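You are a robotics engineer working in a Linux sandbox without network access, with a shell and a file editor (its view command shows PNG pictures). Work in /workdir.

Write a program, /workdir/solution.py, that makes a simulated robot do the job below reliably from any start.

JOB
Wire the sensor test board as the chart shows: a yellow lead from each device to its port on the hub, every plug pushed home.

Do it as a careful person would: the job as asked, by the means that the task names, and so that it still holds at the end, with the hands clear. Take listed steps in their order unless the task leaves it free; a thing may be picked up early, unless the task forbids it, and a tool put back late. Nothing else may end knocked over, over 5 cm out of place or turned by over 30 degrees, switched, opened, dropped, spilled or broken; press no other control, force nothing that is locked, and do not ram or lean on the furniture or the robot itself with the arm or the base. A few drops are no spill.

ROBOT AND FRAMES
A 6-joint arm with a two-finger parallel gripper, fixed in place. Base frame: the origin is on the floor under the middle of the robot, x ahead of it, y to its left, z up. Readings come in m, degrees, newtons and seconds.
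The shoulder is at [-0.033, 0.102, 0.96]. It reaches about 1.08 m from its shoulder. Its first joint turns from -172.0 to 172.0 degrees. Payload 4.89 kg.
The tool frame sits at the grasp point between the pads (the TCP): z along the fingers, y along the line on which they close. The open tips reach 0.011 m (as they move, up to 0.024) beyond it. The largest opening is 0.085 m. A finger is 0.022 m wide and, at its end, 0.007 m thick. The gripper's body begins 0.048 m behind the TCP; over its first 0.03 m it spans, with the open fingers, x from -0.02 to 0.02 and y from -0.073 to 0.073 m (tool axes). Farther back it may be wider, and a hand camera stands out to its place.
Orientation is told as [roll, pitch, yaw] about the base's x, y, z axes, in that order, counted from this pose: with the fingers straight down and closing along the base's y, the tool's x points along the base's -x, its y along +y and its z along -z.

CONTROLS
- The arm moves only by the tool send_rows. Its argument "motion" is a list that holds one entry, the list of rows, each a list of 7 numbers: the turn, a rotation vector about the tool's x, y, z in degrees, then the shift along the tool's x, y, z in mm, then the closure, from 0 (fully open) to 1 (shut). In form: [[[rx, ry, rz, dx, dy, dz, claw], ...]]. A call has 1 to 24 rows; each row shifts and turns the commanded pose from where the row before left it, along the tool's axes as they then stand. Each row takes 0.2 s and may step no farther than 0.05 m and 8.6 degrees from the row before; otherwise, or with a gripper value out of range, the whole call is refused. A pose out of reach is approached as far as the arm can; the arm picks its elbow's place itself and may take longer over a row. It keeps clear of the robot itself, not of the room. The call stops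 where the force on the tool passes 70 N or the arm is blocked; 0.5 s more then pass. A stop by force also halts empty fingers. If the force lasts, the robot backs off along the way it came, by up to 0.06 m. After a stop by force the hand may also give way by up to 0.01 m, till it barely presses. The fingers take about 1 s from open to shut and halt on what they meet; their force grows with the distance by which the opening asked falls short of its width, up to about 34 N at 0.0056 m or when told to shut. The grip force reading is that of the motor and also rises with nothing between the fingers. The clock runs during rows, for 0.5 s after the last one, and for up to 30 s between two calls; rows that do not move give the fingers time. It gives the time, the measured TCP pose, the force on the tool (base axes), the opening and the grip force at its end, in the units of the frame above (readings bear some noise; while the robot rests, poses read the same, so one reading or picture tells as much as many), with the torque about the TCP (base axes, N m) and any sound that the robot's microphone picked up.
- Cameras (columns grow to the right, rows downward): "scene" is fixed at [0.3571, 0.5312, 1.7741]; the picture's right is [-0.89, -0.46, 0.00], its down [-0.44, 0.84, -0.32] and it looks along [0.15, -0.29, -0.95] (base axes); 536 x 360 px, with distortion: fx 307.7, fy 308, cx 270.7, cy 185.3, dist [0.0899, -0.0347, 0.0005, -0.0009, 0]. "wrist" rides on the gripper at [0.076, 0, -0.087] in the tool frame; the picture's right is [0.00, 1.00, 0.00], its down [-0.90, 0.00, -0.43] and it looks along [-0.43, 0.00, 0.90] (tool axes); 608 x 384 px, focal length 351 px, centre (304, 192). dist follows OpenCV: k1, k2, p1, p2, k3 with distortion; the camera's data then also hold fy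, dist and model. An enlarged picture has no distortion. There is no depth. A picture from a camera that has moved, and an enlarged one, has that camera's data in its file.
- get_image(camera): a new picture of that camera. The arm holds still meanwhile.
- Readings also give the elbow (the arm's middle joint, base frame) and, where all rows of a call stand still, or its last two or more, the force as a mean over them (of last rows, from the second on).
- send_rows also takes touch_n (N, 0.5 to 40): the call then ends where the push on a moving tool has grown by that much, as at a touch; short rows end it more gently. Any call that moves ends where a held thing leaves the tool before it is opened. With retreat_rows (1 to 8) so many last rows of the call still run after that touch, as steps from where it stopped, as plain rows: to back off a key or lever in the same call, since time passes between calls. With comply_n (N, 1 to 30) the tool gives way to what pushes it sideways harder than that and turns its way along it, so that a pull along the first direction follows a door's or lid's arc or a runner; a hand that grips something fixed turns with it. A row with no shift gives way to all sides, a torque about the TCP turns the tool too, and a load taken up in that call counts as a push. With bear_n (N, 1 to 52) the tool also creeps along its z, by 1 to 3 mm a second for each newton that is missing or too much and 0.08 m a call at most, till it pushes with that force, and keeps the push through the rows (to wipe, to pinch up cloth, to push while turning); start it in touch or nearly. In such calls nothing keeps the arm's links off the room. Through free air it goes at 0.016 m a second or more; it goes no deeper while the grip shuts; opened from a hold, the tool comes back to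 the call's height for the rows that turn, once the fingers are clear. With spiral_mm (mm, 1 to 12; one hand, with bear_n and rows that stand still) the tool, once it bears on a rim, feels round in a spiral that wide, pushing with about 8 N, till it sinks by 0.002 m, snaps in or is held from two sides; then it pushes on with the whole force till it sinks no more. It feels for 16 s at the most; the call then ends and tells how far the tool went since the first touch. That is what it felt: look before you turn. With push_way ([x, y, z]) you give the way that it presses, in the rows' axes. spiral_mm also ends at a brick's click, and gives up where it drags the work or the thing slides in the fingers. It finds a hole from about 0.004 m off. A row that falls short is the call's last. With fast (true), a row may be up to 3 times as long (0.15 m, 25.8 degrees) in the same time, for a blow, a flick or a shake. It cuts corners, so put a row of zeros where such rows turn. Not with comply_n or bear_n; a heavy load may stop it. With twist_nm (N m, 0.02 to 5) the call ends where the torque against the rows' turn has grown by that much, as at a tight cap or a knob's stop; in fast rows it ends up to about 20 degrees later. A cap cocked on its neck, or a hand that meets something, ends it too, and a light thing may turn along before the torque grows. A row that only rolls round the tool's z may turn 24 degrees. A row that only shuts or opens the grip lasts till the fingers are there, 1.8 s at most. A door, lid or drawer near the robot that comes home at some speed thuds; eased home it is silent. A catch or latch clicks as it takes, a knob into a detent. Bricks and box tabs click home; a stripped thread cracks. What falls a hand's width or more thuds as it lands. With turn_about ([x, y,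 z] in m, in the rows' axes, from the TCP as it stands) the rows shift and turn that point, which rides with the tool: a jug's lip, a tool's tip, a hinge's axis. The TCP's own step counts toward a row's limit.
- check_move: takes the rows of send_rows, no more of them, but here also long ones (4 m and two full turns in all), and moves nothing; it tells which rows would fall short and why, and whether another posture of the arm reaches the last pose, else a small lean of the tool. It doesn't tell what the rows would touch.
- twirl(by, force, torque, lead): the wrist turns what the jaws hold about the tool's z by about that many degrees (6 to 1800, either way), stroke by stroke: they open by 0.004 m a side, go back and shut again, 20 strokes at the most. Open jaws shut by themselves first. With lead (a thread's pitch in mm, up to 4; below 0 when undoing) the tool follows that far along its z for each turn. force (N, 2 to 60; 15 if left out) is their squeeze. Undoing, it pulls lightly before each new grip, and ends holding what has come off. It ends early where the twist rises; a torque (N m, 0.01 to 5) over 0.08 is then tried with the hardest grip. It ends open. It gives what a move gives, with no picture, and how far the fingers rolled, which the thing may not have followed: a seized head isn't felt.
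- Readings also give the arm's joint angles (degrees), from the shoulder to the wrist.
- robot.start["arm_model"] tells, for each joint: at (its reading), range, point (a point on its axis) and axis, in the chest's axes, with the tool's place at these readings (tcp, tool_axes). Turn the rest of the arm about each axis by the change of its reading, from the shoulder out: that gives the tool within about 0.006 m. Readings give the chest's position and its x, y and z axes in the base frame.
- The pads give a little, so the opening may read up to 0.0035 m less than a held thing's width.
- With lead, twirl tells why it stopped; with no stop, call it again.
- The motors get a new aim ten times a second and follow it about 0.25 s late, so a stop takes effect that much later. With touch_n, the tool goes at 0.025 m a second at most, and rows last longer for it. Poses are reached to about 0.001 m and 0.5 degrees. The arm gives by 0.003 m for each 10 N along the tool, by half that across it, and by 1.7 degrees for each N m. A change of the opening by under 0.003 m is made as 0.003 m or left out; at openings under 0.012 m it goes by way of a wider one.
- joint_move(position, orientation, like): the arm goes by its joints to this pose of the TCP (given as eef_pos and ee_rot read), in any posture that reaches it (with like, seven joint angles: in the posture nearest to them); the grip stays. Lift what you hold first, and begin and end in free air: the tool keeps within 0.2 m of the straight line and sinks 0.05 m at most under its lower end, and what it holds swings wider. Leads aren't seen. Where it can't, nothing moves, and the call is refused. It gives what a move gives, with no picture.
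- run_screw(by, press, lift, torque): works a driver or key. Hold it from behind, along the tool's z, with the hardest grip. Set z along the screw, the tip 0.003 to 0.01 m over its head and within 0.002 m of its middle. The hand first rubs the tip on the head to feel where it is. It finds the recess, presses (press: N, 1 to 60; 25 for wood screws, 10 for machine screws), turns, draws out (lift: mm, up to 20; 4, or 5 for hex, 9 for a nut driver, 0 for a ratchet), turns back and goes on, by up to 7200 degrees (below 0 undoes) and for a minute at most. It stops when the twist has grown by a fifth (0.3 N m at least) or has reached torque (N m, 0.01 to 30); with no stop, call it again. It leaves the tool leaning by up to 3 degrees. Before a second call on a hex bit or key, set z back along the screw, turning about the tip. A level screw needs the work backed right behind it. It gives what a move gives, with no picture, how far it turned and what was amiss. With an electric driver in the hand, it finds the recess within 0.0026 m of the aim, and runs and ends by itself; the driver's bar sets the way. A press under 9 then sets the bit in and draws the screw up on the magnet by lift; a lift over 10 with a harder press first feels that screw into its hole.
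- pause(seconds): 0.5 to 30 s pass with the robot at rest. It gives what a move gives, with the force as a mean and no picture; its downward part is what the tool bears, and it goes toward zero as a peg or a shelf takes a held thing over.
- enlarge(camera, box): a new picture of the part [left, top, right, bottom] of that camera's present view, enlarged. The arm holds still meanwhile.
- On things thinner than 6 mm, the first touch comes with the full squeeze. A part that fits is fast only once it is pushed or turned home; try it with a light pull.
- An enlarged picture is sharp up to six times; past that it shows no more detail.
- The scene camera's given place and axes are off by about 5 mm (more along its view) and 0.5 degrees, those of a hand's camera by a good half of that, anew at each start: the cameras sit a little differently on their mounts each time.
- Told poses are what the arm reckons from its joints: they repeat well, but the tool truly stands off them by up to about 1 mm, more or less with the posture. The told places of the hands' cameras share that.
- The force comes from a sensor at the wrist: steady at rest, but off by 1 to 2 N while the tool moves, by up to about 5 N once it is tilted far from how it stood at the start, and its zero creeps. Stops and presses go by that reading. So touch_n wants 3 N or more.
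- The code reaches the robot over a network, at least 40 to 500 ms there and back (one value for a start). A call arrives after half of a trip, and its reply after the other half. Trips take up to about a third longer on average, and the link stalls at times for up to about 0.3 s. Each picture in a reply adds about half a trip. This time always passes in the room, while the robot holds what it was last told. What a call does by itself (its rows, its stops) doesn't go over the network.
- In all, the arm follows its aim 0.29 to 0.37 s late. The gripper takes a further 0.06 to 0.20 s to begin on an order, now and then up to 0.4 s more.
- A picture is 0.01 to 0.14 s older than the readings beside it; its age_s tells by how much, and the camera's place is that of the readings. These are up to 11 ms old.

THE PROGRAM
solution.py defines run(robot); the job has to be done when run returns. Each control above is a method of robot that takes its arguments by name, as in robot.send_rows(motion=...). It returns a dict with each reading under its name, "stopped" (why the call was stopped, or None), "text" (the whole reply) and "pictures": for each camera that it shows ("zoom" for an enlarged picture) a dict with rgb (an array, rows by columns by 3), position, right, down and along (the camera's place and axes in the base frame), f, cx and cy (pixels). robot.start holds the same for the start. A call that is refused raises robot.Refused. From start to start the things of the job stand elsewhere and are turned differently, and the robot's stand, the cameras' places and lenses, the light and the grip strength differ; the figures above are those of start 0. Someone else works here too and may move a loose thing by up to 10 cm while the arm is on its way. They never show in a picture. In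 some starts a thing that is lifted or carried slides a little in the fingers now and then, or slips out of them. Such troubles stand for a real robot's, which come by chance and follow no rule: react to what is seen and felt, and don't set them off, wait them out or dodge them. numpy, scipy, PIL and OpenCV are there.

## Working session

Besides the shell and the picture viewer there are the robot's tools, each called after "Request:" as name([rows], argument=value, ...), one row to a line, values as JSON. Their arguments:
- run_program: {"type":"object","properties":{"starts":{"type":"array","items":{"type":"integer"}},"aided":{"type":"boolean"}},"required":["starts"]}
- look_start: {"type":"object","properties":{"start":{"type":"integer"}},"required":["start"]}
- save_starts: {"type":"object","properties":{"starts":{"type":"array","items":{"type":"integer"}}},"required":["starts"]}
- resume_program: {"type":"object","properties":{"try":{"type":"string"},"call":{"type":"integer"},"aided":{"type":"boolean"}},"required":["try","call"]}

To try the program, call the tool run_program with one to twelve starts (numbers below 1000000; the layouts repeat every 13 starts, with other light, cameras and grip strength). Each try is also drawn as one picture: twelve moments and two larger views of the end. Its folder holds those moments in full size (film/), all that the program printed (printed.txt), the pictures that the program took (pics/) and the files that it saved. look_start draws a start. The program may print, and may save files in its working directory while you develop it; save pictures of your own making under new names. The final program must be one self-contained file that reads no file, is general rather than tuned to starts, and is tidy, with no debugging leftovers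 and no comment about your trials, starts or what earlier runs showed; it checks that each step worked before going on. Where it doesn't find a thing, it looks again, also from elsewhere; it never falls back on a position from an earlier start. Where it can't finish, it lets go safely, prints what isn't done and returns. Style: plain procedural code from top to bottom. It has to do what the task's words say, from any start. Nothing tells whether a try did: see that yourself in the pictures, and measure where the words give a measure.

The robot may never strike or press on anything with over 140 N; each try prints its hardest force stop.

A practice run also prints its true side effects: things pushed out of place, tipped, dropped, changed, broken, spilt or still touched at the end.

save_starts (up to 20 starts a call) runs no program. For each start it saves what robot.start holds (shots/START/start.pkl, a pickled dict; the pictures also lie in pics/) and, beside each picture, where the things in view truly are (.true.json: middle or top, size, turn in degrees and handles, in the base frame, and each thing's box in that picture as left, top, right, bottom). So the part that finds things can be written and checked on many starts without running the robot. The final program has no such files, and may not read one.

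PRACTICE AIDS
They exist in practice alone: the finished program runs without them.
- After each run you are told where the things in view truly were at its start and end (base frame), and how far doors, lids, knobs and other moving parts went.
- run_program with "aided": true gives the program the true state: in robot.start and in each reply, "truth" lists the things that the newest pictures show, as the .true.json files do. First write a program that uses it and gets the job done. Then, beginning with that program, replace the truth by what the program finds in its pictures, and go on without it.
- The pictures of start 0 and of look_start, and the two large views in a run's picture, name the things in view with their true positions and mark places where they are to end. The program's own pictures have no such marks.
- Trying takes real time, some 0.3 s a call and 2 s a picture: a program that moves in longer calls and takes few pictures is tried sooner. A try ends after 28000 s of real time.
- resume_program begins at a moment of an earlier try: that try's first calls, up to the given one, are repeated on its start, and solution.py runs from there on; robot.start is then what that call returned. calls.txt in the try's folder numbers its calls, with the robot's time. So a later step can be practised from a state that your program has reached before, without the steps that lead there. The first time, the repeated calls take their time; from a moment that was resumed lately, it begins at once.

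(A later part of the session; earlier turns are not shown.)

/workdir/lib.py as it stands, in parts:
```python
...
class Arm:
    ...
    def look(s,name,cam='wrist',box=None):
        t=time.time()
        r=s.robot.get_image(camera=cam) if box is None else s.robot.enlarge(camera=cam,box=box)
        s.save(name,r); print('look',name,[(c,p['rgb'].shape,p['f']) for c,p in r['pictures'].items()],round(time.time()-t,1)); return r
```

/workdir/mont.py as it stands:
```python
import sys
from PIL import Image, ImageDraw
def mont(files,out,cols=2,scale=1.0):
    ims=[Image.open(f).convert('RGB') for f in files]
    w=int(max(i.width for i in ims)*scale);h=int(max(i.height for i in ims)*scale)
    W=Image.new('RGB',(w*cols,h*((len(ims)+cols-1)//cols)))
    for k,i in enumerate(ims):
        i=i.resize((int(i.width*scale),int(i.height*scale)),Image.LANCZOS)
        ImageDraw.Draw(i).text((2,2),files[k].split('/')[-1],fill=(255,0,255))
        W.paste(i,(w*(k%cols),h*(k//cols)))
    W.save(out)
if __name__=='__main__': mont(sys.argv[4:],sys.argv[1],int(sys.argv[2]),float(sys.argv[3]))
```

```bash
cd /workdir; python3 mont.py v/m.png 3 0.7 runs/007_start0/i*.png; cat runs/007_start0/printed.txt | sed 's/0.014 \[.*\] {/{/' | cut -c1-250
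```

```text
go [0.4645 0.3064 0.8233] err mm [-0.1 -0.8  0.1] deg [0.1  0.09 0.05] None [-0.8, -0.8, 0.9] {} t 17.0 1.7
go [0.4645 0.3064 0.8193] err mm [ 0.  -0.6  0. ] deg [0.1  0.09 0.05] None [-0.1, -0.5, 1.5] {} t 18.1 1.2
   z [0.4645, 0.3058, 0.8193] [-0.09, 0.05, -0.01] ['stopped', 'text', 'time_s', 'eef_pos']
go [0.4645 0.3064 0.8183] err mm [-0.1 -0.7 -0.3] deg [0.1  0.09 0.05] None [-0.1, -0.4, 1.2] {} t 19.3 1.1
   z [0.4644, 0.3057, 0.818] [-0.08, 0.05, -0.02] ['stopped', 'text', 'time_s', 'eef_pos']
go [0.4645 0.3064 0.8173] err mm [ 0. -1.  0.] deg [0. 0. 0.] None [-0.1, -1.2, 2.5] {} t 20.5 1.5
   z [0.4645, 0.3054, 0.8173] [-0.14, 0.04, -0.02] ['stopped', 'text', 'time_s', 'eef_pos']
go [0.4645 0.3064 0.8163] err mm [ 0.  -1.1  0.5] deg [ 0.1  0.  -0. ] None [-0.2, -0.6, 3.0] {} t 21.7 1.1
   z [0.4645, 0.3053, 0.8168] [-0.04, 0.04, -0.01] ['stopped', 'text', 'time_s', 'eef_pos']
go [0.4645 0.3064 0.8153] err mm [ 0.  -0.9  0.7] deg [ 0.   -0.09  0.05] None [0.3, -2.8, 4.4] {} t 22.9 1.1
   z [0.4645, 0.3055, 0.816] [-0.06, 0.01, -0.03] ['stopped', 'text', 'time_s', 'eef_pos']
go [0.4645 0.3064 0.8143] err mm [ 0.1 -1.1  1.2] deg [0.2 0.  0.1] None [-1.2, -0.4, 5.5] {} t 24.1 0.9
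   z [0.4646, 0.3053, 0.8155] [-0.04, 0.01, -0.03] ['stopped', 'text', 'time_s', 'eef_pos']
go [0.4645 0.3064 0.8133] err mm [-0.1 -0.9  1.4] deg [ 0.1  -0.09  0.05] None [-0.9, -2.3, 7.9] {} t 25.3 1.3
   z [0.4644, 0.3055, 0.8147] [-0.13, -0.02, -0.04] ['stopped', 'text', 'time_s', 'eef_pos']
go [0.4645 0.3064 0.8123] err mm [ 0.  -1.1  1.5] deg [0.3 0.  0.1] None [-1.5, -0.7, 8.3] {} t 26.5 1.3
   z [0.4645, 0.3053, 0.8138] [-0.02, 0.08, 0.0] ['stopped', 'text', 'time_s', 'eef_pos']
go [0.4645 0.3064 0.8113] err mm [ 0.  -1.   2.2] deg [ 0.2  -0.09  0.05] None [-0.8, -2.8, 9.6] {} t 27.6 1.0
   z [0.4645, 0.3054, 0.8135] [-0.05, 0.05, -0.01] ['stopped', 'text', 'time_s', 'eef_pos']
go [0.4645 0.3064 0.8103] err mm [-0.1 -1.1  2.9] deg [ 0.2  -0.09  0.05] None [-0.9, -2.5, 11.4] {} t 28.8 1.0
   z [0.4644, 0.3053, 0.8132] [-0.09, 0.08, 0.0] ['stopped', 'text', 'time_s', 'eef_pos']
go [0.4645 0.3064 0.8093] err mm [ 0.  -1.2  3.3] deg [ 0.3  -0.09  0.05] None [-1.3, -2.7, 14.0] {} t 30.0 0.9
   z [0.4645, 0.3052, 0.8126] [-0.02, 0.09, 0.01] ['stopped', 'text', 'time_s', 'eef_pos']
go [0.4645 0.3064 0.8083] err mm [ 0.  -1.3  4. ] deg [ 0.4  -0.09  0.05] None [-1.8, -2.5, 15.1] {} t 31.2 0.7
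   z [0.4645, 0.3051, 0.8123] [-0.01, 0.06, -0.01] ['stopped', 'text', 'time_s', 'eef_pos']
go [0.4645 0.3064 0.8073] err mm [ 0.1 -1.1  4.6] deg [ 0.5  -0.09  0.05] None [-2.2, -2.3, 17.5] {} t 32.3 1.3
   z [0.4646, 0.3053, 0.8119] [-0.01, 0.07, 0.0] ['stopped', 'text', 'time_s', 'eef_pos']
go [0.4645 0.3064 0.8063] err mm [-0.1 -1.   3.3] deg [ 0.4  -0.09  0.05] None [-0.8, -2.4, 11.9] {} t 33.5 1.2
   z [0.4644, 0.3054, 0.8096] [0.1, 0.03, -0.01] ['stopped', 'text', 'time_s', 'eef_pos']
go [0.4645 0.3064 0.8053] err mm [ 0.2 -1.   3.1] deg [ 0.3  -0.09  0.05] None [-1.1, -2.7, 12.4] {'heard': 'snap'} t 34.7 1.0
   z [0.4647, 0.3054, 0.8084] [-0.02, 0.05, 0.0] ['stopped', 'text', 'time_s', 'eef_pos']
go [0.4645 0.3064 0.8043] err mm [ 0.3 -1.1  4. ] deg [ 0.5  -0.09  0.05] None [-2.2, -2.8, 15.3] {} t 35.9 0.7
   z [0.4648, 0.3053, 0.8083] [0.06, 0.05, 0.0] ['stopped', 'text', 'time_s', 'eef_pos']
go [0.4645 0.3064 0.8033] err mm [ 0.3 -1.2  5. ] deg [ 0.6  -0.09  0.05] None [-2.7, -3.1, 18.1] {} t 37.0 1.1
   z [0.4648, 0.3052, 0.8083] [0.1, 0.08, 0.01] ['stopped', 'text', 'time_s', 'eef_pos']
go [0.4645 0.3064 0.8023] err mm [ 0.3 -1.2  5.9] deg [ 0.7  -0.09  0.05] None [-3.2, -3.2, 20.5] {} t 38.2 1.3
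   z [0.4648, 0.3052, 0.8082] [0.16, 0.12, 0.03] ['stopped', 'text', 'time_s', 'eef_pos']
time_s: 38.2
eef_pos: [0.4648, 0.3052, 0.8082]
ee_rot: [-0.1, -30.7, 90.1]
contact_force: [-3.2, -3.2, 20.5]
ft_torque: [0.16, 0.12, 0.03]
grip_width: 0.014
grip_force: 33.6
joint angles: [6.6, 20.2, 0.0, 133.0, 157.1, 59.5, -82.5]
elbow: [0.205, 0.0239, 1.3589]
joints allow a turn about the tool's z of: [250.0, -90.0]
chest position: [-0.0003, -0.0001, 0.9599]
chest axes: [[1.0, 0.0, 0.0004], [0.0, 1.0, 0.0003], [-0.0004, -0.0003, 1.0]]
look i0 [('zoom', (384, 608, 3), 2090.8)] 0.9
[([0.465, 0.321, 0.792], -89.0, 3), ([0.523, 0.453, 0.752], 40.0, 63)]
go [0.4645 0.3064 0.8033] err mm [ 0.3 -1.2  4.9] deg [0.7 0.  0.1] None [-2.5, -3.1, 18.1] {} t 40.0 1.1
   z [0.4648, 0.3052, 0.8082] [0.18, 0.13, 0.04]
go [0.4645 0.3064 0.8043] err mm [ 0.3 -1.2  3.9] deg [0.6 0.  0.1] None [-2.1, -2.7, 15.6] {} t 41.2 0.9
   z [0.4648, 0.3052, 0.8082] [0.09, 0.08, 0.01]
go [0.4645 0.3064 0.8053] err mm [ 0.3 -1.1  2.9] deg [0.5 0.  0.1] None [-1.6, -2.8, 13.0] {} t 42.3 1.0
   z [0.4648, 0.3053, 0.8082] [0.08, 0.05, -0.01]
go [0.4645 0.3064 0.8063] err mm [ 0.3 -1.   2. ] deg [0.4 0.  0.1] None [-0.8, -2.8, 10.5] {} t 43.5 1.3
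   z [0.4648, 0.3054, 0.8083] [0.04, 0.03, -0.02]
go [0.4645 0.3064 0.8073] err mm [ 0.3 -1.   1. ] deg [0.3 0.  0. ] None [-0.3, -2.5, 7.5] {} t 44.7 1.2
   z [0.4648, 0.3054, 0.8083] [0.0, -0.01, -0.04]
go [0.4645 0.3064 0.8083] err mm [ 0.3 -0.9  0. ] deg [ 0.2  -0.09  0.05] None [0.5, -2.6, 4.8] {} t 45.9 1.0
   z [0.4648, 0.3055, 0.8083] [-0.04, -0.02, -0.03]
go [0.4645 0.3064 0.8093] err mm [ 0.3 -0.8 -0.9] deg [-0.   -0.09 -0.05] None [1.2, -3.0, 2.1] {} t 47.0 1.1
   z [0.4648, 0.3056, 0.8084] [-0.09, -0.06, -0.05]
go [0.4645 0.3064 0.8103] err mm [ 0.3 -0.9 -1.9] deg [ 0.1  0.  -0. ] None [0.6, -1.2, -1.7] {} t 48.2 1.4
   z [0.4648, 0.3055, 0.8084] [-0.08, -0.02, -0.03]
go [0.4645 0.3064 0.8113] err mm [ 0.3 -0.8 -2.8] deg [-0.1   0.09  0.05] None [0.1, -1.6, -5.1] {} t 49.4 2.0
   z [0.4648, 0.3056, 0.8085] [-0.21, -0.02, -0.03]
go [0.4645 0.3064 0.8123] err mm [ 0.3 -0.6 -3.5] deg [-0.3   0.09  0.05] None [0.0, -2.7, -8.3] {} t 50.6 1.1
   z [0.4648, 0.3058, 0.8088] [-0.29, 0.01, -0.01]
go [0.4645 0.3064 0.8133] err mm [ 0.1 -0.5 -3.4] deg [-0.3   0.09  0.05] None [-0.1, -3.1, -8.6] {} t 51.7 1.3
   z [0.4646, 0.3059, 0.8099] [-0.25, 0.07, 0.03]
go [0.4645 0.3064 0.8143] err mm [ 0.1 -0.6 -3.5] deg [-0.3   0.09  0.05] None [-0.3, -3.1, -8.8] {} t 52.9 1.2
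   z [0.4646, 0.3058, 0.8108] [-0.29, 0.05, 0.01]
go [0.4645 0.3064 0.8153] err mm [ 0.3 -0.5  0.9] deg [-0.    0.09  0.15] None [-2.6, -2.6, 1.2] {'heard': 'pop'} t 54.1 1.4
   z [0.4648, 0.3059, 0.8162] [-0.13, 0.14, 0.01]
go [0.4645 0.3064 0.8163] err mm [ 0.4 -0.5  0.1] deg [0.1  0.09 0.15] None [-2.6, -2.5, 1.5] {} t 55.2 1.2
   z [0.4649, 0.3059, 0.8164] [-0.15, 0.16, 0.01]
go [0.4645 0.3064 0.8173] err mm [ 0.2 -0.1 -0.1] deg [0.2  0.09 0.15] None [-0.1, 0.2, 1.6] {} t 56.4 1.1
   z [0.4647, 0.3063, 0.8172] [-0.05, 0.2, 0.07]
go [0.4645 0.3064 0.8183] err mm [ 0.3 -0.1 -0.4] deg [0.1  0.09 0.05] None [-0.2, -0.3, 1.1] {} t 57.6 1.3
   z [0.4648, 0.3063, 0.8179] [-0.1, 0.04, -0.02]
go [0.4645 0.3064 0.8193] err mm [ 0.4 -0.1 -0.4] deg [0.1  0.09 0.05] None [0.1, -0.8, 0.6] {} t 58.7 0.8
   z [0.4649, 0.3063, 0.8189] [0.01, 0.07, -0.01]
go [0.4645 0.3064 0.8203] err mm [ 0.4  0.  -0.4] deg [0.1  0.09 0.05] None [-0.2, -0.4, 0.9] {} t 59.9 0.9
   z [0.4649, 0.3064, 0.8199] [-0.07, 0.05, -0.02]
look i1 [('zoom', (384, 608, 3), 2090.8)] 1.0
[([0.465, 0.322, 0.804], -89.0, 5), ([0.523, 0.454, 0.752], 44.0, 63)]
go [0.4665 0.3034 0.8193] err mm [ 0.1 -0.4 -0.9] deg [0.1  0.09 0.05] None [-0.2, -0.4, 0.8] {} t 61.7 1.6
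time_s: 67.6
eef_pos: [0.4653, 0.3034, 0.807]
ee_rot: [0.4, -33.2, 90.7]
contact_force: [-0.1, -0.9, 1.8]
mean force: [-1.05, -0.67, 9.55]
ft_torque: [-0.06, 0.03, 0.0]
grip_width: 0.014
grip_force: 33.9
joint angles: [5.1, 20.7, 0.0, 133.2, 156.3, 56.9, -85.1]
elbow: [0.2091, 0.0199, 1.3579]
joints allow a turn about the tool's z of: [260.0, -90.0]
the tool went since the first touch: [-0.0012, 0.0004, -0.0102]
chest position: [0.0, 0.0001, 0.9599]
chest axes: [[1.0, 0.0, 0.0], [0.0, 1.0, 0.0], [0.0, 0.0, 1.0]]
heard: snap
stopped in row 3: it sank and bears again, or is held from two sides; the commanded pose is now the measured one
dict_keys(['stopped', 'text', 'time_s', 'eef_pos', 'ee_rot', 'contact_force', 'mean force', 'ft_torque', 'grip_width', 'grip_force', 'joint angles', 'elbow', "joints allow a turn about the tool's z of", 'the tool went since the first touch', 'chest p
look i2 [('zoom', (384, 608, 3), 2090.8)] 1.1
[([0.465, 0.32, 0.792], -87.0, 1), ([0.523, 0.452, 0.752], 35.0, 63)]
```

View /workdir/v/m.png

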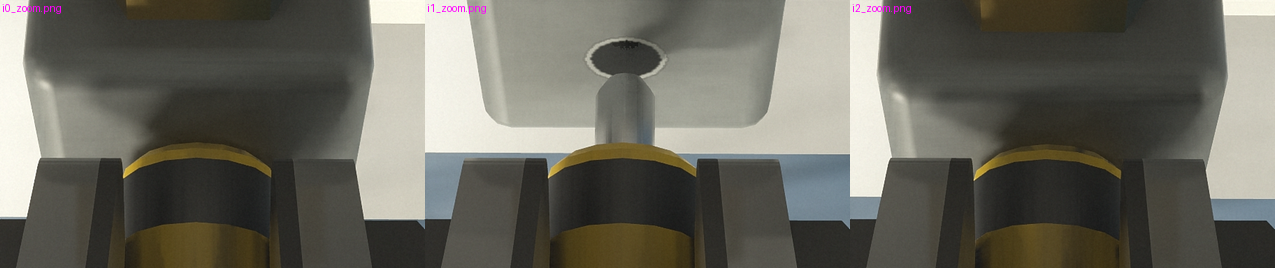

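```bash
cd /workdir; python3 - <<'E'
import pickle,numpy as np
for i in range(13):
    d=pickle.load(open(f'shots/{i}/start.pkl','rb')); p=d['pictures']['scene']
    print(i,np.round(p['position']+p['along']*(0.76-p['position'][2])/p['along'][2],2))
E
cat > solution.py <<'E'
import sys,os
sys.path.insert(0,'/workdir')
def run(robot):
    from lib import Arm,ori,pose,rows_to
    import numpy as np
    a=Arm(robot)
    def view(name,yaw,pitch,tgt,d,boxes):
        R=ori(yaw,pitch)
        al=R@np.array([-0.43,0,0.903])
        cam=np.array(tgt)-al*d
        a.go(cam-R@np.array([0.076,0,-0.087]),R)
        for i,b in enumerate(boxes): r=a.look(f'{name}{i}',box=b)
        print([t for t in r['truth'] if 'chart' in t['name']])
    F=[0,0,608,384]
    view('o',0,5,[0.66,0.22,0.76],0.6,[F])
    view('c',0,-25,[0.88,0.22,0.83],0.55,[F,[152,60,456,252]])
    view('d',30,-15,[0.88,0.22,0.83],0.5,[F])
E
```

```text
0 [0.52 0.23 0.76]
1 [0.73 0.17 0.76]
2 [0.48 0.31 0.76]
3 [0.55 0.23 0.76]
4 [0.45 0.28 0.76]
5 [0.62 0.18 0.76]
6 [0.47 0.19 0.76]
7 [0.48 0.36 0.76]
8 [0.53 0.08 0.76]
9 [0.49 0.26 0.76]
10 [0.54 0.23 0.76]
11 [0.58 0.18 0.76]
12 [0.55 0.32 0.76]
```

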